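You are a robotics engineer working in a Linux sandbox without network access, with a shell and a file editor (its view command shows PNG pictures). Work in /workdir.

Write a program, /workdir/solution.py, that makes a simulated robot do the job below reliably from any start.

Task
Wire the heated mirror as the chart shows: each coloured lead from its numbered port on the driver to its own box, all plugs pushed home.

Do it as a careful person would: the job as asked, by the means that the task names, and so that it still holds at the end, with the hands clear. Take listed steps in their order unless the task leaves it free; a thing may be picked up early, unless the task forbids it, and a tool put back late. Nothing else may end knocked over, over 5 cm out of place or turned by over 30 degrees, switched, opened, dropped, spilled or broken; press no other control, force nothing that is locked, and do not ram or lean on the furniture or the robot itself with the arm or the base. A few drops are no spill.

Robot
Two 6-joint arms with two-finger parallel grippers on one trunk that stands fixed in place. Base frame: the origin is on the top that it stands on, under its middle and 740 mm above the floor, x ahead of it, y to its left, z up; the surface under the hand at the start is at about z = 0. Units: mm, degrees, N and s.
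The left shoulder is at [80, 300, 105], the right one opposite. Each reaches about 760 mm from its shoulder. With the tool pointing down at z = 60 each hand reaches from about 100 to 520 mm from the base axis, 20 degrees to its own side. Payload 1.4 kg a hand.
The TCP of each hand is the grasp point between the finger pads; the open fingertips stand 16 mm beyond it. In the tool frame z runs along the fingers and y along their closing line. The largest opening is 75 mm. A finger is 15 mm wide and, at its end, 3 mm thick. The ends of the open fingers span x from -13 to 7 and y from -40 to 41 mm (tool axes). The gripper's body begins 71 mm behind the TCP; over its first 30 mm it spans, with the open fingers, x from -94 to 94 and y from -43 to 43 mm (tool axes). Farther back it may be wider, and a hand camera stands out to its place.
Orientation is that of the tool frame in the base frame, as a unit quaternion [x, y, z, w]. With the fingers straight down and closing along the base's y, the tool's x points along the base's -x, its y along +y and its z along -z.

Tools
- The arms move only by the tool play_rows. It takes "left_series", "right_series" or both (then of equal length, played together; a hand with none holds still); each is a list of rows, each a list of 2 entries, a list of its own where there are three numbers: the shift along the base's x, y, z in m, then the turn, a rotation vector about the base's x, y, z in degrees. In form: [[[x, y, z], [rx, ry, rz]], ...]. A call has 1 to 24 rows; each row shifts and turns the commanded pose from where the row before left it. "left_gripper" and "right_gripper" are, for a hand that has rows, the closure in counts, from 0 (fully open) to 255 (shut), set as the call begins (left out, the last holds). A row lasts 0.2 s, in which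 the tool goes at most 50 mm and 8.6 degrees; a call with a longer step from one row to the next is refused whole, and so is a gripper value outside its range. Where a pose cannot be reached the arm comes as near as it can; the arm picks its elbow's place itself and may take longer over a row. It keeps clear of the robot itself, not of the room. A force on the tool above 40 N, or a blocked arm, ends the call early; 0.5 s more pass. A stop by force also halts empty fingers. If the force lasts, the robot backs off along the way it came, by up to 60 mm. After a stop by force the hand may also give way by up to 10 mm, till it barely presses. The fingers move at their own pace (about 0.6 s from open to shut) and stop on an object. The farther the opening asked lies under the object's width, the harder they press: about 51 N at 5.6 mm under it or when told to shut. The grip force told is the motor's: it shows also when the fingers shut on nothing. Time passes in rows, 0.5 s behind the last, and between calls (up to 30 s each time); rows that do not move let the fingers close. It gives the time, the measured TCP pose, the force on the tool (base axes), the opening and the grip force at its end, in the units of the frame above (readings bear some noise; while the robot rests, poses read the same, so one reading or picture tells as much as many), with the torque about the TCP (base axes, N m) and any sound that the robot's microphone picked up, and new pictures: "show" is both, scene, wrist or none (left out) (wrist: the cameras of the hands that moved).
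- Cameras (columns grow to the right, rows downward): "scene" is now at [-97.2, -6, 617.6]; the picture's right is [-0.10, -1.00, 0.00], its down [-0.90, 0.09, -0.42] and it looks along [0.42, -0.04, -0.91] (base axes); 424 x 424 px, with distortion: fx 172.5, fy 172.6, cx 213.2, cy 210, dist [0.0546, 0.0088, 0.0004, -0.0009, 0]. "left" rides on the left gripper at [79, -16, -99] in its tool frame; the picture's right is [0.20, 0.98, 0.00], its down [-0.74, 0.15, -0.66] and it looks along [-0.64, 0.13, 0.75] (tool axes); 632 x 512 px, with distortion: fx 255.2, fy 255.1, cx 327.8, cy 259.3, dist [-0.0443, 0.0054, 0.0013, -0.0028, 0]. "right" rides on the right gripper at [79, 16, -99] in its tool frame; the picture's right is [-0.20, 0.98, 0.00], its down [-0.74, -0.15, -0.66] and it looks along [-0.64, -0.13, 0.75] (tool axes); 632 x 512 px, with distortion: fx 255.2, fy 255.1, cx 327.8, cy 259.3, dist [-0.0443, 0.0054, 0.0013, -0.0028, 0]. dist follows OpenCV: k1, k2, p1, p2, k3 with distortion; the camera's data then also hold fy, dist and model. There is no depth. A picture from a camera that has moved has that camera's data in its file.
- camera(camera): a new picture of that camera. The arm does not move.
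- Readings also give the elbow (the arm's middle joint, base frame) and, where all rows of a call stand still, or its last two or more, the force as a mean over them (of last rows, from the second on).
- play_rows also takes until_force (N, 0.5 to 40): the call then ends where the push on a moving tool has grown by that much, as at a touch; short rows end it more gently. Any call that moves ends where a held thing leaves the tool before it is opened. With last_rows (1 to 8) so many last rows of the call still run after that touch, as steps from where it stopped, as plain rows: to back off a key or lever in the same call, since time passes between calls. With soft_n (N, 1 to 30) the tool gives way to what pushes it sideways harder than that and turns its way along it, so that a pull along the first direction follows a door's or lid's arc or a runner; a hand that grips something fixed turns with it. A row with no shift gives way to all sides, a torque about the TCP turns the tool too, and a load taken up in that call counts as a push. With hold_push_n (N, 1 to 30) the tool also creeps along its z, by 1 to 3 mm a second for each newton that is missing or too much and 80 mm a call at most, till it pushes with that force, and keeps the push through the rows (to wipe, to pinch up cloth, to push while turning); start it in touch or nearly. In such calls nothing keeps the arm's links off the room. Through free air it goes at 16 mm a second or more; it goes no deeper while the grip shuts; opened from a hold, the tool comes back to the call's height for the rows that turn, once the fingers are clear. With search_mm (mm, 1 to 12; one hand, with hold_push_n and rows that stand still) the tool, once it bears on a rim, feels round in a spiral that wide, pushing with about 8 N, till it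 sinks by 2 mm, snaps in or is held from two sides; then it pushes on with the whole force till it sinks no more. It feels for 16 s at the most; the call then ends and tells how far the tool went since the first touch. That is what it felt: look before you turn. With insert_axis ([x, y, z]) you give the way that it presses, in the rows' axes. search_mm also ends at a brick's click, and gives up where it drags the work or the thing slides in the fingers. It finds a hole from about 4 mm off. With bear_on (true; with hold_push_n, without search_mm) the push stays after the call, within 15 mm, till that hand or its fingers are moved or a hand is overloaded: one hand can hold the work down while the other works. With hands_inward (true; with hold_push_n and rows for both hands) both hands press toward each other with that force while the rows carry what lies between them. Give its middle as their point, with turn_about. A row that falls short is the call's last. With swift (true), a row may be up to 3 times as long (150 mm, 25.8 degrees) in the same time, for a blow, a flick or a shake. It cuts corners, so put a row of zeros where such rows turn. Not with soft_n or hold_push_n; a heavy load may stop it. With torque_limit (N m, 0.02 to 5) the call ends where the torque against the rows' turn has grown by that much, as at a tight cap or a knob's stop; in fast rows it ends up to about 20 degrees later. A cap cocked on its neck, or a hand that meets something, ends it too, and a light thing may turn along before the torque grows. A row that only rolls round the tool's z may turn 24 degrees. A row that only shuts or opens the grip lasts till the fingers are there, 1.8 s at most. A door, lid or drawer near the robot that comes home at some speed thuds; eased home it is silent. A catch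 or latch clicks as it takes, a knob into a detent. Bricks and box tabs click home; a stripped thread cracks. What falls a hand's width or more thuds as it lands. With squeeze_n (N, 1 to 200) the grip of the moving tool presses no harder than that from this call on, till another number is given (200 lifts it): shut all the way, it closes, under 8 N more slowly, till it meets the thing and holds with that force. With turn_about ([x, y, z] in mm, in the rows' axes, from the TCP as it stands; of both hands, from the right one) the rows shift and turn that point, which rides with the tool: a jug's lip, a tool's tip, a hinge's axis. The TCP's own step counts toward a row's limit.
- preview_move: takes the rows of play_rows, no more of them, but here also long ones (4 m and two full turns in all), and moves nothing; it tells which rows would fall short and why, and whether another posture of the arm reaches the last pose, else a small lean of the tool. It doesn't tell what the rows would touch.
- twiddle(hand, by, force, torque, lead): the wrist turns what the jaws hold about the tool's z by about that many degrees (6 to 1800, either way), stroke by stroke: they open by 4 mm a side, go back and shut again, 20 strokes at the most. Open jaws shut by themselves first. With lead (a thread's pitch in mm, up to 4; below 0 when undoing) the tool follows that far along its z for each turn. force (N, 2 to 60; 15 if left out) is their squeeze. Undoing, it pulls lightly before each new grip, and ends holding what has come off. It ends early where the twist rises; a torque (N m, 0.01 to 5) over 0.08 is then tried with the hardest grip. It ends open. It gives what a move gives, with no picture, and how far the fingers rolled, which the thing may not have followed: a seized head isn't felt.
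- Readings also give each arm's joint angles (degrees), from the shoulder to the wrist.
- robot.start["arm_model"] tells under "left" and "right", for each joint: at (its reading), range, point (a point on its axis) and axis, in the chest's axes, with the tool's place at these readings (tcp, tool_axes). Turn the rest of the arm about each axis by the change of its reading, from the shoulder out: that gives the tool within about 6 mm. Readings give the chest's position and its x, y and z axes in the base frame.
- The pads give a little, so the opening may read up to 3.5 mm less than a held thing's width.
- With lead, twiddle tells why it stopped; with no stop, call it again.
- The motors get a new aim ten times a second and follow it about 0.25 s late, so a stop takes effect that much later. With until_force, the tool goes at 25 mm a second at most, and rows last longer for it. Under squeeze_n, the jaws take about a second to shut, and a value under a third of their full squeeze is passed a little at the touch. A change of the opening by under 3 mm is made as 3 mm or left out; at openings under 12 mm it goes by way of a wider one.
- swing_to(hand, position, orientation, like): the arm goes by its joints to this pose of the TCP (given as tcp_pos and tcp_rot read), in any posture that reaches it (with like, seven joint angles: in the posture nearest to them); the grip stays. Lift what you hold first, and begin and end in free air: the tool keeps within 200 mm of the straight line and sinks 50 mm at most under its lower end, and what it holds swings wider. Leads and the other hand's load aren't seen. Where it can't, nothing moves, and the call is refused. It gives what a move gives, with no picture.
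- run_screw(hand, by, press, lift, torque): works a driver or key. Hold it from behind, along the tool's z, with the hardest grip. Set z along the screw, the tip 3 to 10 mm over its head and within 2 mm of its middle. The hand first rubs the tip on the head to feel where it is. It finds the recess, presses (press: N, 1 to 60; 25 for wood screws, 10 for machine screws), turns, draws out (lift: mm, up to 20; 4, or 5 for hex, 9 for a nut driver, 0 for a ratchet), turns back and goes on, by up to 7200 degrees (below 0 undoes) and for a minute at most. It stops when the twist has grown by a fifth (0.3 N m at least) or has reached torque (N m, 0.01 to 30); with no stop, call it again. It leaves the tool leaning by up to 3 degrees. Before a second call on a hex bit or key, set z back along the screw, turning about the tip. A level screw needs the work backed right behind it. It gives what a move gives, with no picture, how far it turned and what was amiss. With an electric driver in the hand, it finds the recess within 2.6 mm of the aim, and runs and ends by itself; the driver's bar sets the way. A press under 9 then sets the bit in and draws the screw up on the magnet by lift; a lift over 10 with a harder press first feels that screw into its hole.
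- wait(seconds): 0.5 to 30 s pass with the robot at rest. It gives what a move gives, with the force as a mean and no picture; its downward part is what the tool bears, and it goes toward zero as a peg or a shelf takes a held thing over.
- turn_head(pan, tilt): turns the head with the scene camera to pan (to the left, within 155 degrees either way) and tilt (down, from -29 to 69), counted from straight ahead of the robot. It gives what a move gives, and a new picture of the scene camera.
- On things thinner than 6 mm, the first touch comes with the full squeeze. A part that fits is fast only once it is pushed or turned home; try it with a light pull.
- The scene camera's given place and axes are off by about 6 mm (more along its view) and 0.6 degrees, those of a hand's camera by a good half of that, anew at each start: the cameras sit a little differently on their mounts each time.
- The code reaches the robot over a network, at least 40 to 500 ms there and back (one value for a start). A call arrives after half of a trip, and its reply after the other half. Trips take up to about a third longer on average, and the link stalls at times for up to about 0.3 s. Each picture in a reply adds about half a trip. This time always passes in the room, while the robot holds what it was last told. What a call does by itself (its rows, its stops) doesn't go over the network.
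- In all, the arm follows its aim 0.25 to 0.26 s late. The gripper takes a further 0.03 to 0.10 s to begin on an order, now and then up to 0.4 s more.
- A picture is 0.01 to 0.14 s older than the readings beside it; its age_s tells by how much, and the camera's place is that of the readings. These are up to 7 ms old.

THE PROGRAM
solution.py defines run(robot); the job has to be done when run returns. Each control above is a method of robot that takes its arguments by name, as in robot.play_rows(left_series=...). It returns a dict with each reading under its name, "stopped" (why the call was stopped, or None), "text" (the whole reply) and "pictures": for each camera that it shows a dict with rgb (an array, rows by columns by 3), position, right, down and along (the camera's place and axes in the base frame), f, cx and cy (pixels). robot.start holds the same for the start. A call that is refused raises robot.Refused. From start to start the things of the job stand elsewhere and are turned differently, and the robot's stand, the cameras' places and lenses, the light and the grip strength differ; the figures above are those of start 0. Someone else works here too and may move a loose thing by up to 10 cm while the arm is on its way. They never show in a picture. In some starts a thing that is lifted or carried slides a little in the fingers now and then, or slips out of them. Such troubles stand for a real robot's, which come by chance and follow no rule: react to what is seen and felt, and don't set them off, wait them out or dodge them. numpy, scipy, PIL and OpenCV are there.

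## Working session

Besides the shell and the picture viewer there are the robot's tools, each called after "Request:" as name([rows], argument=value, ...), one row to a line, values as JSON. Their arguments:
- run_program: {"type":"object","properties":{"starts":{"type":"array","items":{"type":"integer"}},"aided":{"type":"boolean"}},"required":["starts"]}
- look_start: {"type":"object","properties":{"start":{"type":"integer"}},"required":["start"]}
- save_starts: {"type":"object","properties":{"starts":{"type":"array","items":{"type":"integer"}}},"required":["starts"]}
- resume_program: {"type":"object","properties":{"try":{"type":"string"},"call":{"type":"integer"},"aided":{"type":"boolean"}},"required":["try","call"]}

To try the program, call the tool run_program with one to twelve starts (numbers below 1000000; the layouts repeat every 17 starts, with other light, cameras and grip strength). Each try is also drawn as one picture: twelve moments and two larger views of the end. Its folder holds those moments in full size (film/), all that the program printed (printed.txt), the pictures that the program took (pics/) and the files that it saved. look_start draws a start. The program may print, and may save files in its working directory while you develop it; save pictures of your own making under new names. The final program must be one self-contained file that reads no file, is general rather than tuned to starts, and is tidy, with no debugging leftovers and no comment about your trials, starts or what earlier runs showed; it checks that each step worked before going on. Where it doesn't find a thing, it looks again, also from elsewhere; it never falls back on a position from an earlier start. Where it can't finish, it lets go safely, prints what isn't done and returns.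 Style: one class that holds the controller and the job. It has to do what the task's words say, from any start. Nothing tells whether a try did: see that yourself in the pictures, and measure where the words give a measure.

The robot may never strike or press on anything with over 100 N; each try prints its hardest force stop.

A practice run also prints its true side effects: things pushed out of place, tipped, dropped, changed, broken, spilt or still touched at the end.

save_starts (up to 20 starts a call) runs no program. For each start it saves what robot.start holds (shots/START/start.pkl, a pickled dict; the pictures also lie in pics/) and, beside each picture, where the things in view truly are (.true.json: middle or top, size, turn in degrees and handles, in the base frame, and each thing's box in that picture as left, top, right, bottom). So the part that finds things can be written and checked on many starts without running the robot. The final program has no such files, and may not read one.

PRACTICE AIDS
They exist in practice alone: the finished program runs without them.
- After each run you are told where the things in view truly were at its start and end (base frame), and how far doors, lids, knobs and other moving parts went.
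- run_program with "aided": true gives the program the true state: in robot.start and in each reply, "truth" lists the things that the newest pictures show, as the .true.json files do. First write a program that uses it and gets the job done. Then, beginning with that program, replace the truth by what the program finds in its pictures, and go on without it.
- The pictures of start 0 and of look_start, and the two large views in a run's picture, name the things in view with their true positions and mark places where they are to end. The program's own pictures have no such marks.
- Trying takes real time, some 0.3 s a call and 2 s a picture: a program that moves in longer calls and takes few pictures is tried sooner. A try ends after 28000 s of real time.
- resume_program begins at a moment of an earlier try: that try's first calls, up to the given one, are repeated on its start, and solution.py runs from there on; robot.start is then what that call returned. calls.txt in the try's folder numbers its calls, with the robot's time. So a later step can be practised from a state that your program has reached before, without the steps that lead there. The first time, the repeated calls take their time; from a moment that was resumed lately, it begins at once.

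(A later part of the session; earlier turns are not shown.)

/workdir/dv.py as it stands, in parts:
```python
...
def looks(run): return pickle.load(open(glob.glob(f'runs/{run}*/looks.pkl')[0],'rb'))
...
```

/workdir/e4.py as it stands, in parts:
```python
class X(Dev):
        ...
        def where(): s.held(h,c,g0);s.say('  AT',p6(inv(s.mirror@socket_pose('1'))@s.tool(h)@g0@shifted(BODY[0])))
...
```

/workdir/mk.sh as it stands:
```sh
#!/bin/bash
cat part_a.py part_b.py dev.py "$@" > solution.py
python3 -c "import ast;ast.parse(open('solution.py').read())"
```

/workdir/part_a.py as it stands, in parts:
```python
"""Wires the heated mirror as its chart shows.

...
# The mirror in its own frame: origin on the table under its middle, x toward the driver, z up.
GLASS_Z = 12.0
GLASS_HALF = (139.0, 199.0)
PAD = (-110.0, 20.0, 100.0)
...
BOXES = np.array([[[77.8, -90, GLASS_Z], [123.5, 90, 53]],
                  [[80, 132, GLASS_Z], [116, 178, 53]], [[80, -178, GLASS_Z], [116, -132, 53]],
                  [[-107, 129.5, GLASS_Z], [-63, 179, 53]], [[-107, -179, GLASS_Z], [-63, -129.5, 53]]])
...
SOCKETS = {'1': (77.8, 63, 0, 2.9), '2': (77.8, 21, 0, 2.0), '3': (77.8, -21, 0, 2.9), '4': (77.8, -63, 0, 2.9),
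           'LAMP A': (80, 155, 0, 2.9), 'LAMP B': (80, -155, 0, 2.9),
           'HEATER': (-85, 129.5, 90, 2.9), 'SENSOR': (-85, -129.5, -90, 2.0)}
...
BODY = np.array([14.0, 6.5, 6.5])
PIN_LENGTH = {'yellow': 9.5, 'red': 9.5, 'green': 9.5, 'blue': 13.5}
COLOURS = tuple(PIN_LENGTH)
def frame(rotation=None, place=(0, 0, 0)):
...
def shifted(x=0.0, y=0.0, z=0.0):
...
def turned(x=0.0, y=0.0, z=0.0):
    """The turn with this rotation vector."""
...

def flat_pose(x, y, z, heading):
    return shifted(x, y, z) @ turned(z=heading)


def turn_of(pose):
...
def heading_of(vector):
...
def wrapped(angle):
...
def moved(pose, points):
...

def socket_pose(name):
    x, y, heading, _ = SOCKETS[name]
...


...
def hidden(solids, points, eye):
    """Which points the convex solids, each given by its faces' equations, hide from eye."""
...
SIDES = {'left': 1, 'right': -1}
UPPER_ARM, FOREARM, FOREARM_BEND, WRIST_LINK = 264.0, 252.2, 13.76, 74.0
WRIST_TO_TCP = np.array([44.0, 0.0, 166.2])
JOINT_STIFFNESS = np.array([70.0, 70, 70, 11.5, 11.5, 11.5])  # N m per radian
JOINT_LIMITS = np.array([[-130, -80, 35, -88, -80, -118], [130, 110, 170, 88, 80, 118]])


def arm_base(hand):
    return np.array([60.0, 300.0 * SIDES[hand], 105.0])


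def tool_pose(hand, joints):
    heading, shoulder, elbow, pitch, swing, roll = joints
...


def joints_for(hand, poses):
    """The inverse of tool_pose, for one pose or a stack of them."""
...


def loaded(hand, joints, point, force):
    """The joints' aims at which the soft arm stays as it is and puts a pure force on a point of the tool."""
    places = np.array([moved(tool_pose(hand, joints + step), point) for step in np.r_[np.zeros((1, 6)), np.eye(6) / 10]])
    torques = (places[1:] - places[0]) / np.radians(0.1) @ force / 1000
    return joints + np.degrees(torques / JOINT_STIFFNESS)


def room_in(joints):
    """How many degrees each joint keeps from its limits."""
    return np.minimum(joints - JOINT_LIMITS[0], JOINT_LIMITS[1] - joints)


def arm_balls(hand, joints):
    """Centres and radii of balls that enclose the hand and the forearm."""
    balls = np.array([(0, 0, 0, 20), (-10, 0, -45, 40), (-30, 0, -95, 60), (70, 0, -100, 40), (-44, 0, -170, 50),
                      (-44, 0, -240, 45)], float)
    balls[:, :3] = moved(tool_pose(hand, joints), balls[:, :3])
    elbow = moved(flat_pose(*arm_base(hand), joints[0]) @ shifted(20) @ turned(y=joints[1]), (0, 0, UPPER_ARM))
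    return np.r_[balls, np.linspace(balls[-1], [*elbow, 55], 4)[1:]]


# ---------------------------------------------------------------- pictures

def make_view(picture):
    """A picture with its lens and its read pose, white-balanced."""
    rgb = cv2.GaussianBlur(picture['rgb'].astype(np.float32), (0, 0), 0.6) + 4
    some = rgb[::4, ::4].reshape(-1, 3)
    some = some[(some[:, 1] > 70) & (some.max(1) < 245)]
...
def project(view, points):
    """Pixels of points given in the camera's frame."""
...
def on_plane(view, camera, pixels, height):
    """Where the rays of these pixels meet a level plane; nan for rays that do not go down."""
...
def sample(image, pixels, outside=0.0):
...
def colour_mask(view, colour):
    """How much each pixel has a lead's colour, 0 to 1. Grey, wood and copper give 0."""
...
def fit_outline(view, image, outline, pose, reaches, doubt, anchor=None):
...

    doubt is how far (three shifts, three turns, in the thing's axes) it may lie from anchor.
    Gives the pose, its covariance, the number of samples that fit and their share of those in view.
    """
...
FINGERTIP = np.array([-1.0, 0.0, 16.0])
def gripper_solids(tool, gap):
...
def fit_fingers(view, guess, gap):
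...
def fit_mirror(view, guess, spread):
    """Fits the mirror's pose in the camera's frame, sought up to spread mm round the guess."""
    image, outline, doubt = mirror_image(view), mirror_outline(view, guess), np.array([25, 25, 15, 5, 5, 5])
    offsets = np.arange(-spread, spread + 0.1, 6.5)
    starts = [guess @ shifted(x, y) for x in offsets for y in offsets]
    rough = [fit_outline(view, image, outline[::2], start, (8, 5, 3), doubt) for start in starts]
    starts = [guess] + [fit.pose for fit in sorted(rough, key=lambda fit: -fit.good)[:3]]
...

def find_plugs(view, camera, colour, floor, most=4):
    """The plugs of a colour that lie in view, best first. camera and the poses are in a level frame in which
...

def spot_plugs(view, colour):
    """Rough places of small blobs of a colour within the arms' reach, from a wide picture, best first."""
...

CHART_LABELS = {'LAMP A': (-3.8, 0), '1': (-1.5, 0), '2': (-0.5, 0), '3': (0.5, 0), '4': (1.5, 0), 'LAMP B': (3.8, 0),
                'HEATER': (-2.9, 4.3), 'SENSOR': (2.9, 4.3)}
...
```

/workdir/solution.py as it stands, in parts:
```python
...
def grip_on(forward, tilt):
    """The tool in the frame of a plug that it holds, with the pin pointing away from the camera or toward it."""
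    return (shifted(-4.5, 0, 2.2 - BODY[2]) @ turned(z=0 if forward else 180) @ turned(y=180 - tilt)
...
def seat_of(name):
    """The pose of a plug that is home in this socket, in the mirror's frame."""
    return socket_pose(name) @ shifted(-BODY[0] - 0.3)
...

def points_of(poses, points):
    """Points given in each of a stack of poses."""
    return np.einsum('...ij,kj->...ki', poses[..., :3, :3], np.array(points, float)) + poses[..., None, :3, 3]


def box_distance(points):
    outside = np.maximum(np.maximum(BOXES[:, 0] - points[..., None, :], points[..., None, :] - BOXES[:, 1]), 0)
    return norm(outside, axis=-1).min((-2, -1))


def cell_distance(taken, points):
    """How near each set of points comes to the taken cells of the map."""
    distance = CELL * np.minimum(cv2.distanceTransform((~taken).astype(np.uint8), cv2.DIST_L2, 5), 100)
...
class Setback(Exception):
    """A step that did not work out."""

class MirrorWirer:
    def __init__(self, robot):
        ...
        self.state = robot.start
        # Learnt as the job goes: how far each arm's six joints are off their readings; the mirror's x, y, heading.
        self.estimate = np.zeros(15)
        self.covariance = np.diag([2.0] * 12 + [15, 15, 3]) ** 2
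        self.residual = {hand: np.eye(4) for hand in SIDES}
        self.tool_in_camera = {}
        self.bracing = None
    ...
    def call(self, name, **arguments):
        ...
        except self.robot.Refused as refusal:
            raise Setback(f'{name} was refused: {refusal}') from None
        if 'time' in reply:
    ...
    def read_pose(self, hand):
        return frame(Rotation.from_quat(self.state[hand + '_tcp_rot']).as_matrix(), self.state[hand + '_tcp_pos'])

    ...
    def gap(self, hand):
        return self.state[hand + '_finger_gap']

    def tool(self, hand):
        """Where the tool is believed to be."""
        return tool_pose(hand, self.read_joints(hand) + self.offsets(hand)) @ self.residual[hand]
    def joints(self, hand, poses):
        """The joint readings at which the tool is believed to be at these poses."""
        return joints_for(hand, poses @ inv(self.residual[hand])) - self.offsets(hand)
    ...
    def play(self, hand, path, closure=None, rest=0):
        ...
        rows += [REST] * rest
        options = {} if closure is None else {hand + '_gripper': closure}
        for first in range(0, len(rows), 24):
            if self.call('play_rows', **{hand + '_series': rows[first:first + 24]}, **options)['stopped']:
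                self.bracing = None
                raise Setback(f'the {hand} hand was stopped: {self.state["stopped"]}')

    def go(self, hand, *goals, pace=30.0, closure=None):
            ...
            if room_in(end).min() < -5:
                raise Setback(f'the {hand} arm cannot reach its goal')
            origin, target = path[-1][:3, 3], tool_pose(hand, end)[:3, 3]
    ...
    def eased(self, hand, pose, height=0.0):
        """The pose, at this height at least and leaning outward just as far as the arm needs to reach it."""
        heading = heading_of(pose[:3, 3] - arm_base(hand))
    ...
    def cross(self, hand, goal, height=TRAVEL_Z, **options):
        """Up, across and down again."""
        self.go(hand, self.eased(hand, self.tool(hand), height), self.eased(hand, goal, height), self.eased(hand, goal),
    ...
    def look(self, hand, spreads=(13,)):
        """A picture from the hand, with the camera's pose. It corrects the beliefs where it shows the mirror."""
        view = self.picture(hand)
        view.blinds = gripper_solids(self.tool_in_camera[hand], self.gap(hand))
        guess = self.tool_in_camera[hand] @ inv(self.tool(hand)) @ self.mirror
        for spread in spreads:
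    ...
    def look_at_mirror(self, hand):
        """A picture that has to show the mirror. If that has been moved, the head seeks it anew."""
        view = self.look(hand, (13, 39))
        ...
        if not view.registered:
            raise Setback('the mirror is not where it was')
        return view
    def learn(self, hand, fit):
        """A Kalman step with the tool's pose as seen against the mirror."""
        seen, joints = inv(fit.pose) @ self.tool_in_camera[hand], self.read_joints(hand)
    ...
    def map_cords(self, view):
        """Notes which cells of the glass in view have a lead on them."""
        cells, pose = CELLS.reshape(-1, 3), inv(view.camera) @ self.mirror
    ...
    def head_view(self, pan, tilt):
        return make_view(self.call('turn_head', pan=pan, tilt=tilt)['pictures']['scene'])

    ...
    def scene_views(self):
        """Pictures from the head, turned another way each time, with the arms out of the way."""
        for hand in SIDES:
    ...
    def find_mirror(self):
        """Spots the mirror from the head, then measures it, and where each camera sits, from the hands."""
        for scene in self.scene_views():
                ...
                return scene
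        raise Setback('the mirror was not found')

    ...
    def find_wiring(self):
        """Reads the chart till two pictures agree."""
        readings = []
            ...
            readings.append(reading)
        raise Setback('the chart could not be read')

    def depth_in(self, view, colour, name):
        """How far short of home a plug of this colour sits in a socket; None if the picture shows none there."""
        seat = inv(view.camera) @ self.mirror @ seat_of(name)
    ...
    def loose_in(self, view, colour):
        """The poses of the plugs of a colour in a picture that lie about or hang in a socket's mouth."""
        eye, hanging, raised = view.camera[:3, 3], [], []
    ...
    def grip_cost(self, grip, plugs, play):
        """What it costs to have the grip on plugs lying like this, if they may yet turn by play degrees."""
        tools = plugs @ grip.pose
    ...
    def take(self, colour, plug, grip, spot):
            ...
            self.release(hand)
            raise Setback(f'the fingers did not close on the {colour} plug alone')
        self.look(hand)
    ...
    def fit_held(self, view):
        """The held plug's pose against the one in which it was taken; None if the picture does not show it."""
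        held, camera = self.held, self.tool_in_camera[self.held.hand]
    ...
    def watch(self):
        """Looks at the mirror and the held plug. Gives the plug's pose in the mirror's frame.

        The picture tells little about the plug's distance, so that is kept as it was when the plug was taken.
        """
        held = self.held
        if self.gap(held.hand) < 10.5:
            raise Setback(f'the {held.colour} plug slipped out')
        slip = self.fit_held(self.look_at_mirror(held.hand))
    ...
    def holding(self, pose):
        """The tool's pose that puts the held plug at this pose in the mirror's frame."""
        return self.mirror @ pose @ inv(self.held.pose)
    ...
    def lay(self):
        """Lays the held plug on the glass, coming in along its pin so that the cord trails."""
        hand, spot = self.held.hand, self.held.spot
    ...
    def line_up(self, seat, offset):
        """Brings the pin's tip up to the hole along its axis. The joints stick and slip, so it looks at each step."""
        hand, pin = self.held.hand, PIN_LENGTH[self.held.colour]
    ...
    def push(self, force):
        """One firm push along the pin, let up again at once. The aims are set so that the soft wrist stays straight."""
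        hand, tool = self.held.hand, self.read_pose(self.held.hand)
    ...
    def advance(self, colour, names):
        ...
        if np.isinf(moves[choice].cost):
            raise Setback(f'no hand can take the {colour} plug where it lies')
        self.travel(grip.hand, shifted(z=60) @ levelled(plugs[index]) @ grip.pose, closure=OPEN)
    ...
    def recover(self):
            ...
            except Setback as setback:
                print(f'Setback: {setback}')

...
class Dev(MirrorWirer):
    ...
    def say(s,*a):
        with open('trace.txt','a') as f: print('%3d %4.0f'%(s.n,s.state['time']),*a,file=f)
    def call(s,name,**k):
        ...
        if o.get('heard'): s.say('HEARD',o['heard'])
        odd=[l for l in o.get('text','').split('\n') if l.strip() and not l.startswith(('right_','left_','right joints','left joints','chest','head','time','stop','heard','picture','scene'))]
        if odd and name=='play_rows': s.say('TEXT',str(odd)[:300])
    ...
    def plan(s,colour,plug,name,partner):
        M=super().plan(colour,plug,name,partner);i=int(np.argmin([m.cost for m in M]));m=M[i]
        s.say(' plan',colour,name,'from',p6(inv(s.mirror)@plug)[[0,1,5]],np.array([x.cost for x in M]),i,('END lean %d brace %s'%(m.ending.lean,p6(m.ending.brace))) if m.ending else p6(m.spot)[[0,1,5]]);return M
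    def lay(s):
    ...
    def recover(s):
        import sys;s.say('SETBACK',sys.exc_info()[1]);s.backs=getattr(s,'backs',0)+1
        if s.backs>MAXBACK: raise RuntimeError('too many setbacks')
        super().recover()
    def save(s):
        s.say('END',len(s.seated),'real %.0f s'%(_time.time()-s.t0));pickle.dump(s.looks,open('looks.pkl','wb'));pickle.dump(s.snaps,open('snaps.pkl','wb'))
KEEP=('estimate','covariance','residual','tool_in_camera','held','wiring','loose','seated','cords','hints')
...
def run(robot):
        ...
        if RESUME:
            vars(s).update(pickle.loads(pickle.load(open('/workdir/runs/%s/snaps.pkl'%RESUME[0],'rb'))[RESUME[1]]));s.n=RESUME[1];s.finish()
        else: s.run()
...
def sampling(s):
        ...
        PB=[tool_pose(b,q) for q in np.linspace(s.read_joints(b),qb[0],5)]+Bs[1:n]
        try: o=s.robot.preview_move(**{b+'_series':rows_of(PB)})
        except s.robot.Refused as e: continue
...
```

```bash
cd /workdir; cp part_a.py old_a.py; cp part_b.py old_b.py; python3 - <<'EOF'
s=open('part_a.py').read()
def rep(a,b,cnt=1):
    global s
    assert s.count(a)>=1,a
    s=s.replace(a,b)
rep('''def flat_pose(x, y, z, heading):''','''def spun(axis, angles):
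    """Turns about the x (0), y (1) or z (2) axis, for one angle or a stack of them."""
    first, second = (axis + 1) % 3, (axis + 2) % 3
    poses = np.tile(np.eye(4), (*np.shape(angles), 1, 1))
    poses[..., first, first] = poses[..., second, second] = np.cos(np.radians(angles))
    poses[..., second, first] = np.sin(np.radians(angles))
    poses[..., first, second] = -poses[..., second, first]
    return poses


def flat_pose(x, y, z, heading):''')
rep('''def socket_pose(name):''','''def points_of(poses, points):
    """Points given in each of a stack of poses."""
    return np.einsum('...ij,kj->...ki', poses[..., :3, :3], np.array(points, float)) + poses[..., None, :3, 3]


def unrolled(pose):
    """The pose turned about its x axis till its y axis lies level."""
    return flat_pose(*pose[:3, 3], heading_of(pose[:, 0])) @ turned(y=-np.degrees(np.arcsin(pose[2, 0])))


def socket_pose(name):''')
a=s.index('def tool_pose(');b=s.index('def joints_for(')
s=s[:a]+'''def links_of(hand, joints):
    """The poses of the elbow, the wrist and the tool, for one set of joint angles or a stack of them."""
    heading, shoulder, bend, pitch, swing, roll = np.moveaxis(joints, -1, 0)
    elbow = shifted(*arm_base(hand)) @ spun(2, heading) @ shifted(20) @ spun(1, shoulder) @ shifted(z=UPPER_ARM)
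    wrist = elbow @ spun(1, bend - FOREARM_BEND) @ shifted(z=FOREARM) @ spun(1, pitch + FOREARM_BEND - 90)
    tool = wrist @ shifted(WRIST_LINK) @ spun(2, swing) @ spun(0, -roll) @ spun(1, 90) @ shifted(*WRIST_TO_TCP)
    return elbow, wrist, tool


def tool_pose(hand, joints):
    return links_of(hand, joints)[2]


'''+s[b:]
a=s.index('def loaded(');b=s.index('def room_in(')
s=s[:a]+'''def loaded(hand, joints, point, force):
    """The joints' aims at which the soft arm stays as it is and puts a pure force on a point of the tool."""
    nudged = joints[..., None, :] + np.r_[np.zeros((1, 6)), np.eye(6) / 10]
    places = points_of(tool_pose(hand, nudged), [point])[..., 0, :]
    levers = (places[..., 1:, :] - places[..., :1, :]) / np.radians(0.1) / 1000
    return joints + np.degrees((levers * force[..., None, :]).sum(-1) / JOINT_STIFFNESS)


'''+s[b:]
a=s.index('def arm_balls(');b=s.index('# ---------------------------------------------------------------- pictures')
s=s[:a]+'''def arm_balls(hand, joints):
    """The centres of the balls round the hand and the forearm. BALL_RADII go with them."""
    elbow, wrist, tool = links_of(hand, joints)
    forearm = np.linspace(wrist[..., :3, 3], elbow[..., :3, 3], 5, axis=-2)
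    return np.concatenate([points_of(tool, HAND_BALLS[:, :3]), points_of(wrist, [(37, 0, 0)]), forearm], -2)


def base_clearance(hand, tools):
    """How far the hand keeps from its own arm's base at these poses."""
    balls = points_of(tools, HAND_BALLS[:, :3]) - arm_base(hand)
    balls[..., 2] = np.maximum(balls[..., 2], 0)
    return (norm(balls, axis=-1) - HAND_BALLS[:, 3]).min(-1) - BASE_RADIUS


'''+s[b:]
rep('''[130, 110, 170, 88, 80, 118]])
''','''[130, 110, 170, 88, 80, 118]])
# The room that the robot keeps round its hand, as balls in the tool's frame: x, y, z, radius.
HAND_BALLS = np.array([(0, 0, -10, 25), (-20, 0, -90, 50)] + [(x, side * y, z, radius) for x, y, z, radius in (
    (8, 42, 34, 12), (-50, 67, -54, 12), (-110, 46, -90, 15), (9, 56, -76, 14), (90, 33, -91, 14), (-84, 77, -156, 18))
    for side in (1, -1)], float)
BALL_RADII = np.r_[HAND_BALLS[:, 3], 37, 40, 30, 30, 35, 80]
BASE_RADIUS = 60.0
''')
a=s.index('def find_plugs(');b=s.index('def spot_plugs(')
s=s[:a]+'''def fit_lying(view, colour, guess, ground, doubt):
    """Fits a plug that rests on the ground, where its cord may have tipped it. Poses are in the base frame."""
    eye, pose = view.camera[:3, 3], guess
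    for _ in range(3):
        height = ground + BODY[2] + BODY[0] * abs(pose[2, 0])
        pose = frame(unrolled(pose)[:3, :3], eye + (pose[:3, 3] - eye) * (height - eye[2]) / (pose[2, 3] - eye[2]))
        fit = fit_plug(view, colour, inv(view.camera) @ pose, (8, 8, doubt, 2, 6, 15))
        pose = view.camera @ fit.pose
    return SimpleNamespace(pose=unrolled(pose), share=fit.share, likeness=plug_likeness(view, colour, fit.pose, 1)[0])


def find_plugs(view, colour, grounds):
    """The plugs of a colour that lie in view, best first.

    grounds(view, pixel) lists the heights of what may be under a plug there, each with how far it may be off.
    """
    camera, mask = view.camera, colour_mask(view, colour)
    depth = cv2.GaussianBlur(cv2.distanceTransform((mask > 0.5).astype(np.uint8), cv2.DIST_L2, 5), (0, 0), 1.0)
    rows, columns = np.nonzero((depth >= cv2.dilate(depth, np.ones((5, 5)))) & (depth > 1.8))
    if not len(rows):
        return []
    peaks = np.c_[columns, rows].astype(float)
    places = on_plane(view, camera, peaks, GLASS_Z + 4)
    distances = norm(places - camera[:3, 3], axis=1)
    radii = depth[rows, columns] * moved(inv(camera), places)[:, 2] / view.f[0]
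    order = [i for i in np.argsort(distances - 20 * radii) if 3.6 < radii[i] < 16 and distances[i] < 480]
    plugs, tried = [], []
    for index in order:
        if len(tried) >= 10 or any(norm(places[index] - other) < 12 for other in tried):
            continue
        tried.append(places[index])
        for ground, doubt in grounds(view, peaks[index]):
            place = on_plane(view, camera, peaks[index], ground + BODY[2])[0]
            slack = int(2 + 7 * view.f[0] / distances[index])
            tries = [(*plug_likeness(view, colour, inv(camera) @ flat_pose(*place, heading), slack), heading)
                     for heading in range(0, 360, 12)]
            likeness, offset, heading = max(tries, key=lambda item: item[0])
            if likeness > 0.05:
                place = on_plane(view, camera, peaks[index] + offset, ground + BODY[2])[0]
                plugs.append(fit_lying(view, colour, flat_pose(*place, heading), ground, doubt))
    plugs = sorted((plug for plug in plugs if plug.share > 0.5 and plug.likeness > 0.4),
                   key=lambda plug: -plug.share - plug.likeness)
    return [plug for i, plug in enumerate(plugs) if not any(in_line(view, plug.pose, other.pose) for other in plugs[:i])]


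def in_line(view, pose, other):
    """Whether two plugs' places are the same as seen from the camera."""
    eye = view.camera[:3, 3]
    return norm(np.cross(other[:3, 3] - eye, pose[:3, 3] - eye)) < 13 * norm(pose[:3, 3] - eye)


'''+s[b:]
rep('''    image, outline, doubt = mirror_image(view), mirror_outline(view, guess), np.array([25, 25, 15, 5, 5, 5])
    offsets = np.arange(-spread, spread + 0.1, 6.5)
    starts = [guess @ shifted(x, y) for x in offsets for y in offsets]
''','''    image, outline, doubt = mirror_image(view), mirror_outline(view, guess), np.array([25, 25, 15, 5, 5, 5])
    offsets = np.arange(-spread, spread + 0.1, 6.5)
    starts = [guess @ shifted(x, y) for x in offsets for y in offsets if x or y]
''')
rep("CHART_LABELS = {","CHART_LABELS = {")
rep('''GLASS_Z = 12.0
''','''GLASS_Z, BOX_TOP, BOARD_Z = 12.0, 53.0, 8.0
''')
open('part_a.py','w').write(s)
EOF
cat > part_b.py <<'EOF'


# ---------------------------------------------------------------- planning

def grip_on(forward, tilt):
    """The tool in the frame of a plug that it holds, with the pin pointing away from the camera or toward it."""
    return (shifted(-4.5, 0, 2.2 - BODY[2]) @ turned(z=0 if forward else 180) @ turned(y=180 - tilt)
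            @ shifted(*-FINGERTIP))


GRIPS = [SimpleNamespace(hand=hand, pose=grip_on(forward, tilt), cost=cost) for hand in SIDES
         for forward, tilt, cost in ((True, 20, 0.0), (False, 0, 0.1), (False, -20, 0.25), (False, 15, 0.2))]
# The corners of the slightly opened gripper, in the tool's frame.
GRIPPER_CORNERS = np.array([(x, side * y, z) for side in (1, -1) for back, front, y, z in (
    (-5, 3, 16, 16), (-17, 7, 19, 0), (-29, 8, 21, -13), (-40, 8, 28, -30), (-94, 94, 43, -71)) for x in (back, front)])
# Poses on the glass in which a plug may be laid, and the cells of the map of what lies there.
SPOTS = np.array([flat_pose(x, y, GLASS_Z + BODY[2], heading) for x in range(-110, 41, 15)
                  for y in range(-150, 151, 15) for heading in range(0, 360, 12)])
CELL = 3.0
CELLS = np.dstack(np.broadcast_arrays(*np.ogrid[-180:180:CELL, -240:240:CELL], GLASS_Z + 2))
# Where on the glass the free hand may hold the mirror down, and how it may stand there.
BRACE_POINTS = np.array([(x, y, GLASS_Z) for x in range(-110, 51, 40) for y in range(-160, 161, 40)])
BRACE_STANCES = np.array([turned(y=-lean) @ turned(z=roll) @ turned(y=180) @ shifted(*-FINGERTIP)
                          for lean in (0, 15, 30) for roll in (0, -75, 75)])
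PUSHES = (14, 19, 24, 29)
PIN_ROOT = (BODY[0] + 6, 0, 0)


def seat_of(name):
    """The pose of a plug that is home in this socket, in the mirror's frame."""
    return socket_pose(name) @ shifted(-BODY[0] - 0.3)


def box_distance(points):
    outside = np.maximum(np.maximum(BOXES[:, 0] - points[..., None, :], points[..., None, :] - BOXES[:, 1]), 0)
    return norm(outside, axis=-1).min((-2, -1))


def cell_distance(taken, points):
    """How near each set of points comes to the taken cells of the map."""
    distance = CELL * np.minimum(cv2.distanceTransform((~taken).astype(np.uint8), cv2.DIST_L2, 5), 100)
    index = np.clip(np.round((points - CELLS[0, 0])[..., :2] / CELL).astype(int), 0, np.array(taken.shape) - 1)
    return distance[index[..., 0], index[..., 1]].min(-1)


def shortfall(value, wanted):
    return np.maximum(wanted - value, 0)


def holding_force(push, touch=1.0):
    """The force with which the free hand keeps the mirror from sliding under a push: down and against it."""
    return (10 * touch + 0.65 * norm(push, axis=-1, keepdims=True)) * [0, 0, -1] - 0.5 * push


def rows_along(path):
    return [[((b[:3, 3] - a[:3, 3]) / 1000).tolist(), turn_of(b @ inv(a)).tolist()] for a, b in zip(path, path[1:])]


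# ---------------------------------------------------------------- the job

OPEN, SHUT = 160, 255
TRAVEL_Z = 115.0
CORD_LENGTH = 400.0
HELD_DOUBT = (3, 1, 3, 1, 5, 2)
REST = [[0, 0, 0], [0, 0, 0]]
OTHER = {'left': 'right', 'right': 'left'}


class Setback(Exception):
    """A step that did not work out."""


class MirrorWirer:
    def __init__(self, robot):
        self.robot = robot
        self.state = robot.start
        self.sounds = ''
        # Learnt as the job goes: how far each arm's six joints are off their readings; the mirror's x, y, heading.
        self.estimate = np.zeros(15)
        self.covariance = np.diag([2.0] * 12 + [15, 15, 3]) ** 2
        self.residual = {hand: np.eye(4) for hand in SIDES}
        self.tool_in_camera = {}
        self.held = None
        self.wiring = {}
        self.origins = {}
        self.last_seen = {}
        self.seated = {}
        self.failures = {}
        self.cords = {colour: np.zeros(CELLS.shape[:2], bool) for colour in COLOURS}

    # ---- readings and beliefs

    def call(self, name, **arguments):
        try:
            reply = getattr(self.robot, name)(**arguments)
        except self.robot.Refused as refusal:
            raise Setback(f'{name} was refused: {refusal}') from None
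        if 'time' in reply:
            self.state = reply
        self.sounds += str(reply.get('heard') or '')
        return reply

    @property
    def mirror(self):
        return flat_pose(*self.estimate[12:14], 0, self.estimate[14])

    def offsets(self, hand, estimate=None):
        return (self.estimate if estimate is None else estimate)[slice(0, 6) if hand == 'left' else slice(6, 12)]

    def read_pose(self, hand):
        return frame(Rotation.from_quat(self.state[hand + '_tcp_rot']).as_matrix(), self.state[hand + '_tcp_pos'])

    def read_joints(self, hand):
        return joints_for(hand, self.read_pose(hand))

    def gap(self, hand):
        return self.state[hand + '_finger_gap']

    def tool(self, hand):
        """Where the tool is believed to be."""
        return tool_pose(hand, self.read_joints(hand) + self.offsets(hand)) @ self.residual[hand]

    def joints(self, hand, poses):
        """The joint readings at which the tool is believed to be at these poses."""
        return joints_for(hand, poses @ inv(self.residual[hand])) - self.offsets(hand)

    def on_glass(self, point, margin=0.0):
        return (np.abs(moved(inv(self.mirror), (*point[:2], 0))[:2]) < np.add(GLASS_HALF, margin)).all()

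    # ---- moving

    def route(self, hand, goals, pace):
        """Readings that take the tool through these poses: straight where they lie near, else by the joints."""
        path = [self.read_pose(hand)]
        for goal in goals:
            start, end = joints_for(hand, path[-1]), self.joints(hand, goal)
            if room_in(end).min() < -5:
                raise Setback(f'the {hand} arm cannot reach its goal')
            trial = tool_pose(hand, np.linspace(start, end, 9))
            count = 1 + int(8 * max(max(norm(b[:3, 3] - a[:3, 3]) / pace, norm(turn_of(b @ inv(a))) / 7)
                                    for a, b in zip(trial, trial[1:])))
            poses = tool_pose(hand, np.linspace(start, end, count + 1))
            line = np.linspace(path[-1][:3, 3], poses[-1, :3, 3], count + 1)
            straight = slice(0 if norm((line[-1] - line[0])[:2]) < 80 else 2, 3)
            poses[:, straight, 3] = line[:, straight]
            path += list(poses[1:])
        return path

    def play(self, hand, rows, closure=None):
        options = {} if closure is None else {hand + '_gripper': closure}
        for first in range(0, len(rows), 24):
            if self.call('play_rows', **{hand + '_series': rows[first:first + 24]}, **options)['stopped']:
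                raise Setback(f'the {hand} hand was stopped: {self.state["stopped"]}')

    def go(self, hand, *goals, pace=30.0, closure=None):
        path = self.route(hand, goals, pace)
        self.play(hand, rows_along(path), closure)
        if norm((self.read_pose(hand) - path[-1])[:3, 3]) > 35:
            raise Setback(f'the {hand} hand did not arrive')

    def within_reach(self, paths):
        """Whether the robot can follow these paths, given by hand, without coming too near itself."""
        reply = self.call('preview_move', **{hand + '_series': rows_along(path) for hand, path in paths.items()})
        return 'fall short' not in reply['text']

    def eased(self, hand, pose, height=0.0):
        """The pose, at this height at least and leaning outward just as far as the arm needs to reach it."""
        heading = heading_of(pose[:3, 3] - arm_base(hand))
        poses = turned(z=heading) @ spun(1, -np.arange(0, 61, 3)) @ turned(z=-heading) @ pose
        poses[:, :3, 3] = (*pose[:2, 3], max(pose[2, 3], height))
        return poses[np.argmax(np.minimum(room_in(self.joints(hand, poses))[:, :5].min(1), 3))]

    def arch(self, hand, goal, height=TRAVEL_Z):
        """Up, across and down again."""
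        return self.eased(hand, self.tool(hand), height), self.eased(hand, goal, height), self.eased(hand, goal)

    def travel(self, hand, goal, **options):
        self.park(OTHER[hand])
        self.go(hand, *self.arch(hand, goal), **options)

    def park(self, hand):
        goal = flat_pose(*arm_base(hand)[:2], 150, 75 * SIDES[hand]) @ shifted(250) @ turned(y=170)
        if norm(self.tool(hand)[:3, 3] - goal[:3, 3]) > 40:
            self.go(hand, *self.arch(hand, goal, 130.0), pace=40.0)

    def work_fingers(self, hand, closure):
        self.play(hand, [REST] * 3, closure)

    # ---- looking

    def picture(self, camera):
        return make_view(self.call('camera', camera=camera)['pictures'][camera])

    def look(self, hand, spreads=(13,)):
        """A picture from the hand, with the camera's pose.

        The mirror is sought within each of the spreads in turn; where it is seen, the beliefs are corrected.
        """
        view = self.picture(hand)
        view.blinds = gripper_solids(self.tool_in_camera[hand], self.gap(hand))
        guess = self.tool_in_camera[hand] @ inv(self.tool(hand)) @ self.mirror
        view.registered = False
        for spread in spreads:
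            view.fit = fit_mirror(view, guess, spread)
            surprise = norm((inv(view.fit.pose) @ self.tool_in_camera[hand] - inv(self.mirror) @ self.tool(hand))[:3, 3])
            view.registered = view.fit.good > 50 and view.fit.share > (0.48 if surprise < 3 else 0.62)
            if view.fit.share > (0.6 if surprise < 3 else 0.68):
                break
        if view.registered:
            self.learn(hand, view.fit)
        view.camera = self.tool(hand) @ inv(self.tool_in_camera[hand])
        if view.registered:
            self.map_cords(view)
        return view

    def look_at_mirror(self, hand):
        """A picture that has to show the mirror. If that has been moved, the head seeks it anew."""
        view = self.look(hand, (13, 39))
        if not view.registered and self.spot_mirror_in(self.head_view(0, 58)):
            view = self.look(hand, (39,))
        if not view.registered:
            raise Setback('the mirror is not where it was')
        return view

    def learn(self, hand, fit):
        """A Kalman step with the tool's pose as seen against the mirror."""
        seen, joints = inv(fit.pose) @ self.tool_in_camera[hand], self.read_joints(hand)

        def miss(estimate):
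            mirror = flat_pose(*estimate[12:14], 0, estimate[14])
            expected = inv(mirror) @ tool_pose(hand, joints + self.offsets(hand, estimate))
            return np.r_[seen[:3, 3] - expected[:3, 3], turn_of(seen @ inv(expected))]

        error = miss(self.estimate)
        slopes = np.array([error - miss(self.estimate + step / 10) for step in np.eye(15)]).T * 10
        lever = np.block([[np.eye(3), np.cross(np.eye(3), seen[:3, 3]).T], [np.zeros((3, 3)), np.degrees(np.eye(3))]])
        sight_noise = 2 * lever @ fit.covariance @ lever.T
        noise = sight_noise + np.diag([1.5, 1.5, 1.5, 0.4, 0.4, 0.4]) ** 2
        if error @ inv(slopes @ self.covariance @ slopes.T + noise) @ error > 30:
            self.covariance[12:, 12:] += np.diag([30, 30, 8]) ** 2
        weight = inv(slopes @ self.covariance @ slopes.T + noise)
        gain = self.covariance @ slopes.T @ weight
        self.estimate = self.estimate + gain @ error
        self.covariance += np.diag([0.02] * 12 + [0.2, 0.2, 0.05]) ** 2 - gain @ slopes @ self.covariance
        flaw = sight_noise @ weight @ error
        seen = frame((turned(*-flaw[3:]) @ seen)[:3, :3], seen[:3, 3] - flaw[:3])
        self.residual[hand] = inv(tool_pose(hand, joints + self.offsets(hand))) @ self.mirror @ seen

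    def map_cords(self, view):
        """Notes which cells of the glass in view have a lead on them."""
        cells, pose = CELLS.reshape(-1, 3), inv(view.camera) @ self.mirror
        points, eye = moved(pose, cells), inv(pose)[:3, 3]
        pixels = project(view, points)
        seen = ((pixels > 2) & (pixels < np.array(view.rgb.shape[1::-1]) - 3)).all(1) & (points[:, 2] > 30)
        seen &= (norm(points, axis=1) < 2 * eye[2]) & ~hidden(view.blinds, points, np.zeros(3))
        for colour in COLOURS:
            if not (self.held and self.held.colour == colour):
                self.cords[colour].reshape(-1)[seen] = sample(colour_mask(view, colour), pixels)[seen] > 0.4

    def overlook(self, point):
        """Looks down on a point of the table, with the hand that is out already if that is near enough."""
        hand = min(SIDES, key=lambda hand: norm(point[:2] - arm_base(hand)[:2])
                   + 0.3 * norm(point[:2] - self.tool(hand)[:2, 3]))
        way = point[:2] - arm_base(hand)[:2]
        above = flat_pose(*arm_base(hand)[:2], 140, heading_of(way)) @ shifted(np.clip(norm(way), 190, 440))
        self.travel(hand, above @ turned(y=180), closure=OPEN)
        return self.look_at_mirror(hand) if self.on_glass(point) else self.look(hand)

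    def head_view(self, pan, tilt):
        return make_view(self.call('turn_head', pan=pan, tilt=tilt)['pictures']['scene'])

    def spot_mirror_in(self, scene):
        place, score = spot_mirror(scene)
        if score > 0.3:
            self.estimate[12:] = place
            self.covariance[12:, 12:] += np.diag([15, 15, 3]) ** 2
        return score > 0.3

    def scene_views(self):
        """Pictures from the head, turned another way each time, with the arms out of the way."""
        for hand in SIDES:
            self.park(hand)
        for pan, tilt in ((0, 58), (20, 50), (-15, 50), (35, 62), (0, 40), (-35, 62), (10, 66), (30, 40)):
            yield self.head_view(pan, tilt)

    def find_mirror(self):
        """Spots the mirror from the head, then measures it, and where each camera sits, from the hands."""
        for scene in self.scene_views():
            if self.spot_mirror_in(scene) and all(self.calibrate(hand) for hand in SIDES):
                return scene
        raise Setback('the mirror was not found')

    def calibrate(self, hand):
        for x, y in ((-20, 50), (-50, 90), (10, 20)):
            point = moved(self.mirror, (x, SIDES[hand] * y, 130))
            self.travel(hand, flat_pose(*point, heading_of(point - arm_base(hand))) @ turned(y=180), closure=0)
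            if hand not in self.tool_in_camera:
                view = self.picture(hand)
                fit = fit_fingers(view, inv(view.pose) @ self.read_pose(hand), self.gap(hand))
                if fit.share < 0.75:
                    continue
                self.tool_in_camera[hand] = fit.pose
            if self.look(hand, (39,)).registered:
                return True
        return False

    def find_wiring(self):
        """Reads the chart till two pictures agree."""
        readings = []
        for scene in self.scene_views():
            reading = read_chart(scene)
            if reading and reading in readings:
                self.wiring = reading
                return
            readings.append(reading)
        raise Setback('the chart could not be read')

    # ---- finding plugs

    def grounds(self, view, pixel):
        """What may be under a plug at this pixel: a box, the glass, or a board or the wooden table."""
        high, low = (on_plane(view, view.camera, pixel, z + BODY[2])[0] for z in (BOX_TOP, GLASS_Z))
        boxes = [(BOX_TOP, 1.0)] if box_distance(moved(inv(self.mirror), [high])) < BODY[2] + 1 else []
        if self.on_glass(low, 6):
            return boxes + [(GLASS_Z, 0.5)]
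        ring = sample(view.rgb, project(view, moved(inv(view.camera), low + 22 * np.roll(ROUND, -1, 1))), 1.0)
        return boxes + [(BOARD_Z * np.mean(ring[:, 0] < 1.3 * ring[:, 2]), 1.5)]

    def depth_in(self, view, colour, name):
        """How far short of home a plug of this colour sits in a socket; None if the picture shows none there."""
        seat = inv(view.camera) @ self.mirror @ seat_of(name)
        fits = [fit_plug(view, colour, seat @ shifted(x) @ turned(x=roll), (3, 1, 1.5, 12, 5, 3))
                for x, roll in product((0, -6), (0, 20, -20))]
        fit = max(fits, key=lambda fit: fit.good)
        if fit.share < 0.5 or plug_likeness(view, colour, fit.pose, 1)[0] < 0.3:
            return None
        eye, nose = inv(seat)[:3, 3], moved(inv(seat) @ fit.pose, (BODY[0], 0, 0))
        nose += (eye - nose) * nose[2] / (nose[2] - eye[2])
        return BODY[0] - nose[0] if abs(nose[1]) < 3 else None

    def loose_in(self, view, colour):
        """The poses of the plugs of a colour in a picture that lie about or hang in a socket's mouth."""
        hanging, raised = [], []
        for name in self.wiring[colour]:
            depth = 0 if name in self.seated else self.depth_in(view, colour, name) if view.registered else None
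            if depth is not None:
                raised.append(self.mirror @ seat_of(name) @ shifted(-depth))
                hanging += [] if name in self.seated else raised[-1:]
        lying = [plug.pose for plug in find_plugs(view, colour, self.grounds)]
        return hanging + [pose for pose in lying if not any(in_line(view, pose, other) for other in raised)]

    def seek(self, colour):
        """Finds a loose plug: where it is expected, else where the head sees one, else anywhere round the mirror."""
        def places():
            if colour in self.last_seen:
                yield self.last_seen[colour]
            yield from spot_plugs(next(self.scene_views()), colour)[:4]
            for y, x in product((70, -70, 230, -230, 390, -390, 530, -530), (-90, 50)):
                yield moved(self.mirror, (x, y, 0))

        for place in places():
            found = [pose for pose in self.loose_in(self.overlook(place), colour) if norm(pose[:2, 3] - place[:2]) < 190]
            if found:
                return min(found, key=lambda pose: norm(pose[:2, 3] - self.mirror[:2, 3]))
        raise Setback(f'no loose {colour} plug was found')

    def follow(self, view, colour, expected, within):
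        """A loose plug's pose from a close picture; None if it is no longer near where it is expected."""
        poses = self.loose_in(view, colour)
        ground = self.grounds(view, project(view, moved(inv(view.camera), expected[:3, 3])))[-1]
        tracked = fit_lying(view, colour, expected, *ground)
        if tracked.share > 0.55 and tracked.likeness > 0.1:
            poses += [] if any(in_line(view, tracked.pose, pose) for pose in poses) else [tracked.pose]
        near = [pose for pose in poses if norm(pose[:2, 3] - expected[:2, 3]) < within]
        return min(near, key=lambda pose: norm(pose[:2, 3] - expected[:2, 3]), default=None)

    def socket_with(self, plug, colour):
        """The socket in which the pin of a plug at this pose sticks, if any."""
        for name in self.wiring[colour]:
            offset = (inv(self.mirror @ seat_of(name)) @ plug)[:3, 3]
            if offset[0] > 0.5 - PIN_LENGTH[colour] and norm(offset[1:]) < 6 and offset[0] < 6:
                return name
        return None

    # ---- planning

    def grip_cost(self, grip, plugs, play):
        """What it costs to have the grip on plugs lying like this, if they may yet turn by play degrees."""
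        tools = plugs @ grip.pose
        room, base = room_in(self.joints(grip.hand, tools)), base_clearance(grip.hand, tools)
        clear = box_distance(points_of(inv(self.mirror) @ tools, GRIPPER_CORNERS))
        cost = (0.03 * shortfall(room[..., 5], 8 + play) + 0.03 * shortfall(room[..., :5].min(-1), 8)
                + 0.1 * shortfall(clear, 6) + 0.03 * shortfall(base, 25) + grip.cost)
        return np.where((room.min(-1) > 2) & (clear > 0) & (base > -10), cost, np.inf)

    def braces(self, hand, name):
        """The poses in which a hand can hold the mirror against a push into this socket, and what they cost."""
        points, seat = moved(self.mirror, BRACE_POINTS), self.mirror @ seat_of(name)
        poses = spun(2, heading_of((points - arm_base(hand)).T))
        poses[:, :3, 3] = points
        poses = (poses[:, None] @ BRACE_STANCES).reshape(-1, 4, 4)
        joints = self.joints(hand, poses)
        aims = loaded(hand, joints, FINGERTIP, holding_force(PUSHES[-1] * seat[:3, 0]))
        corners = points_of(inv(self.mirror) @ poses, GRIPPER_CORNERS)
        tips = points_of(inv(self.mirror) @ poses, [FINGERTIP])
        lever = (seat_of(name)[:3, 3] - 0.75 * tips[:, 0]) @ seat_of(name)[:3, 1]
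        cost = (0.6 * (lever / 160) ** 2 + 1 + poses[:, 2, 2]
                + 0.05 * shortfall(cell_distance(np.any(list(self.cords.values()), axis=0), tips), 15))
        usable = ((room_in(joints).min(1) > 5) & (room_in(aims).min(1) > 2) & (box_distance(corners) > 6)
                  & (base_clearance(hand, tool_pose(hand, np.array([joints, aims]))).min(0) > 10))
        return SimpleNamespace(poses=poses[usable], cost=cost[usable],
                               balls=arm_balls(hand, np.array([joints, aims]))[:, usable])

    def brace_costs(self, braces, hand, joints, point, axis):
        """What each brace costs beside a hand that pushes from these joint angles."""
        own = arm_balls(hand, np.array([joints, loaded(hand, joints, point, PUSHES[-1] * axis)]))
        apart = norm(braces.balls[:, :, :, None] - own[:, None, None], axis=-1) - BALL_RADII[:, None] - BALL_RADII
        return braces.cost + 0.02 * shortfall(apart.min((0, 2, 3)), 35) + 0.1 * shortfall(apart.min((0, 2, 3)), 10)

    def endings(self, name):
        """For each grip, the cost of pushing a plug into this socket and the best lean round the pin."""
        braces = {hand: self.braces(hand, name) for hand in SIDES}
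        leans = (0, 10, -10, 20, -20)
        costs = np.full((len(GRIPS), len(leans)), np.inf)
        for (row, grip), (column, lean) in product(enumerate(GRIPS), enumerate(leans)):
            seat, point = self.mirror @ seat_of(name) @ turned(x=lean), moved(inv(grip.pose), PIN_ROOT)
            tools = np.array([seat @ grip.pose, seat @ shifted(-35) @ grip.pose])
            joints = self.joints(grip.hand, tools)
            aims = loaded(grip.hand, joints[0], point, PUSHES[-1] * seat[:3, 0])
            room = min(room_in(joints).min() - 4, room_in(aims).min())
            base = base_clearance(grip.hand, np.array([*tools, tool_pose(grip.hand, aims)])).min()
            if room > 0 and base > -10:
                brace = self.brace_costs(braces[OTHER[grip.hand]], grip.hand, joints[0], point, seat[:3, 0])
                costs[row, column] = (brace.min(initial=np.inf) + 0.02 * abs(lean) + 0.03 * shortfall(room, 10)
                                      + 0.03 * shortfall(base, 25) + grip.cost + 0.5 * self.failures.get((name, row), 0))
        return costs.min(1), np.take(leans, costs.argmin(1))

    def spot_costs(self, colour):
        """How ill each spot suits a plug of this lead: too near boxes, cords, or the sockets that are in use."""
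        body = points_of(SPOTS, [(x, 0, 0) for x in (-30, -15, 0, 12, 24)])
        others = np.any([self.cords[other] for other in COLOURS if other != colour], axis=0)
        lanes = np.concatenate([moved(seat_of(name), [(x, 0, -14) for x in range(-45, 15, 15)])
                                for name in self.seated] + [np.full((1, 3), 1000.0)])
        apart = norm(body[:, :, None] - lanes, axis=3).min((1, 2))
        clear = np.minimum(box_distance(body), GLASS_HALF[0] + 8 + body[..., 0].min(1))
        cost = (0.08 * shortfall(cell_distance(others, body), 24) + 0.04 * shortfall(apart, 55)
                + 0.01 * shortfall(cell_distance(self.cords[colour], body), 16) + 0.03 * shortfall(clear, 40))
        return np.where((clear > 18) & (apart > 22), cost, np.inf)

    def plan(self, colour, plug, name):
        """For each grip, the best next move of a loose plug: into its socket, or to a spot for another grip."""
        spots, (endings, leans) = self.mirror @ SPOTS, self.endings(name)
        laying = np.array([self.grip_cost(grip, spots, 0) for grip in GRIPS]) + self.spot_costs(colour)
        taking = np.array([self.grip_cost(grip, spots, 25) for grip in GRIPS]) + 1
        to_go = endings
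        for _ in range(3):
            onward = (taking + to_go[:, None]).min(0)
            to_go = np.minimum(to_go, (laying + onward).min(1) + 0.4)
        trail = moved(plug, (-160, 0, 0)) - points_of(spots, [(-30, 0, 0)])[:, 0]
        bend = np.abs(wrapped(heading_of(-trail.T) - heading_of(spots[:, :, 0].T)))
        laying += onward + 0.015 * shortfall(30, bend)
        laying[:, (norm(spots[:, :2, 3] - plug[:2, 3], axis=1) < 30) & (spots[:, :3, 0] @ plug[:3, 0] > 0.9)] = np.inf
        stuck, moves = self.socket_with(plug, colour), []
        for index, (grip, ending, lean, costs) in enumerate(zip(GRIPS, endings, leans, laying)):
            ends = bool(stuck) or ending <= costs.min()
            cost = (0 if stuck else self.grip_cost(grip, plug, 0)) + (ending if ends else costs.min())
            moves.append(SimpleNamespace(index=index, hand=grip.hand, grip=turned(x=lean if stuck else 0) @ grip.pose,
                                         cost=cost, ends=ends, lean=lean, spot=SPOTS[costs.argmin()]))
        return moves

    # ---- handling plugs

    def take(self, colour, plug, move):
        """Picks up a plug that the hand hovers over. False if it is no longer there."""
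        hand, on_glass = move.hand, self.on_glass(plug[:3, 3])
        spreads = (0, 13) if on_glass else ()
        self.go(hand, self.eased(hand, shifted(z=20) @ plug @ move.grip))
        plug = self.follow(self.look(hand, spreads), colour, plug, 12)
        if plug is None:
            return False
        for _ in range(3):
            self.go(hand, plug @ move.grip, pace=8.0)
            view = self.look(hand, spreads)
            fit = fit_plug(view, colour, inv(view.camera) @ plug, (3, 3, 0.1, 0.2, 0.2, 5))
            plug = unrolled(view.camera @ fit.pose) if fit.share > 0.6 else plug
            if (np.abs((inv(plug) @ self.tool(hand) - move.grip)[:3, 3]) < (1.8, 3.0, 1.8)).all():
                break
        self.work_fingers(hand, SHUT)
        if not 10.5 < self.gap(hand) < 13.8:
            self.release(hand)
            raise Setback(f'the fingers did not close on the {colour} plug alone')
        lay = inv(self.tool(hand)) @ plug
        pitch = np.degrees(np.arctan2(-lay[2, 0], lay[0, 0]))
        taken = shifted(lay[0, 3], 0, lay[2, 3]) @ turned(y=pitch) @ turned(x=180 if lay[0, 0] > 0 else 0)
        self.held = SimpleNamespace(hand=hand, colour=colour, move=move, taken=taken, pose=taken, sightings=[],
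                                    trust=0.6 if on_glass else 0.85, secure=True)
        return True

    def fit_held(self, view):
        """The held plug's pose against the one in which it was taken; None if the picture does not show it."""
        held, camera = self.held, self.tool_in_camera[self.held.hand]
        fits = [fit_plug(view, held.colour, camera @ held.pose, HELD_DOUBT)]
        if fits[0].share < 0.55:
            fits += [fit_plug(view, held.colour, camera @ held.taken @ shifted(x, 0, z) @ turned(y=pitch), HELD_DOUBT)
                     for x, z, pitch in product((-6, 0, 6), (-4, 0, 4), (-20, 0, 20))]
        fit = max(fits, key=lambda fit: fit.good)
        return inv(camera @ held.taken) @ fit.pose if fit.share > 0.55 else None

    def watch(self, spreads=None):
        """Looks at the mirror and the held plug. Gives the plug's pose in the mirror's frame.

        A picture tells the plug's distance less well than its direction, so that change counts only in part.
        """
        held = self.held
        if self.gap(held.hand) < 10.5:
            raise Setback(f'the {held.colour} plug slipped out')
        slip = self.fit_held(self.look(held.hand, spreads) if spreads else self.look_at_mirror(held.hand))
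        if slip is not None:
            sight = inv(self.tool_in_camera[held.hand] @ held.taken)[:3, 3] - slip[:3, 3]
            along = sight * (sight @ slip[:3, 3]) / (sight @ sight)
            held.sightings.append([*slip[:3, 3] - (1 - held.trust) * along, turn_of(slip)[1]])
            *shift, pitch = np.median(held.sightings[-3:], axis=0)
            held.pose = held.taken @ shifted(*shift) @ turned(y=pitch if abs(pitch) > 3.5 else 0)
            tips = moved(inv(held.pose), FINGERTIP)
            held.secure = -11 < tips[0] < -0.5 and tips[2] < 0 and abs(pitch) < 12
        return inv(self.mirror) @ self.held_plug()

    def held_plug(self):
        return self.tool(self.held.hand) @ self.held.pose

    def holding(self, pose):
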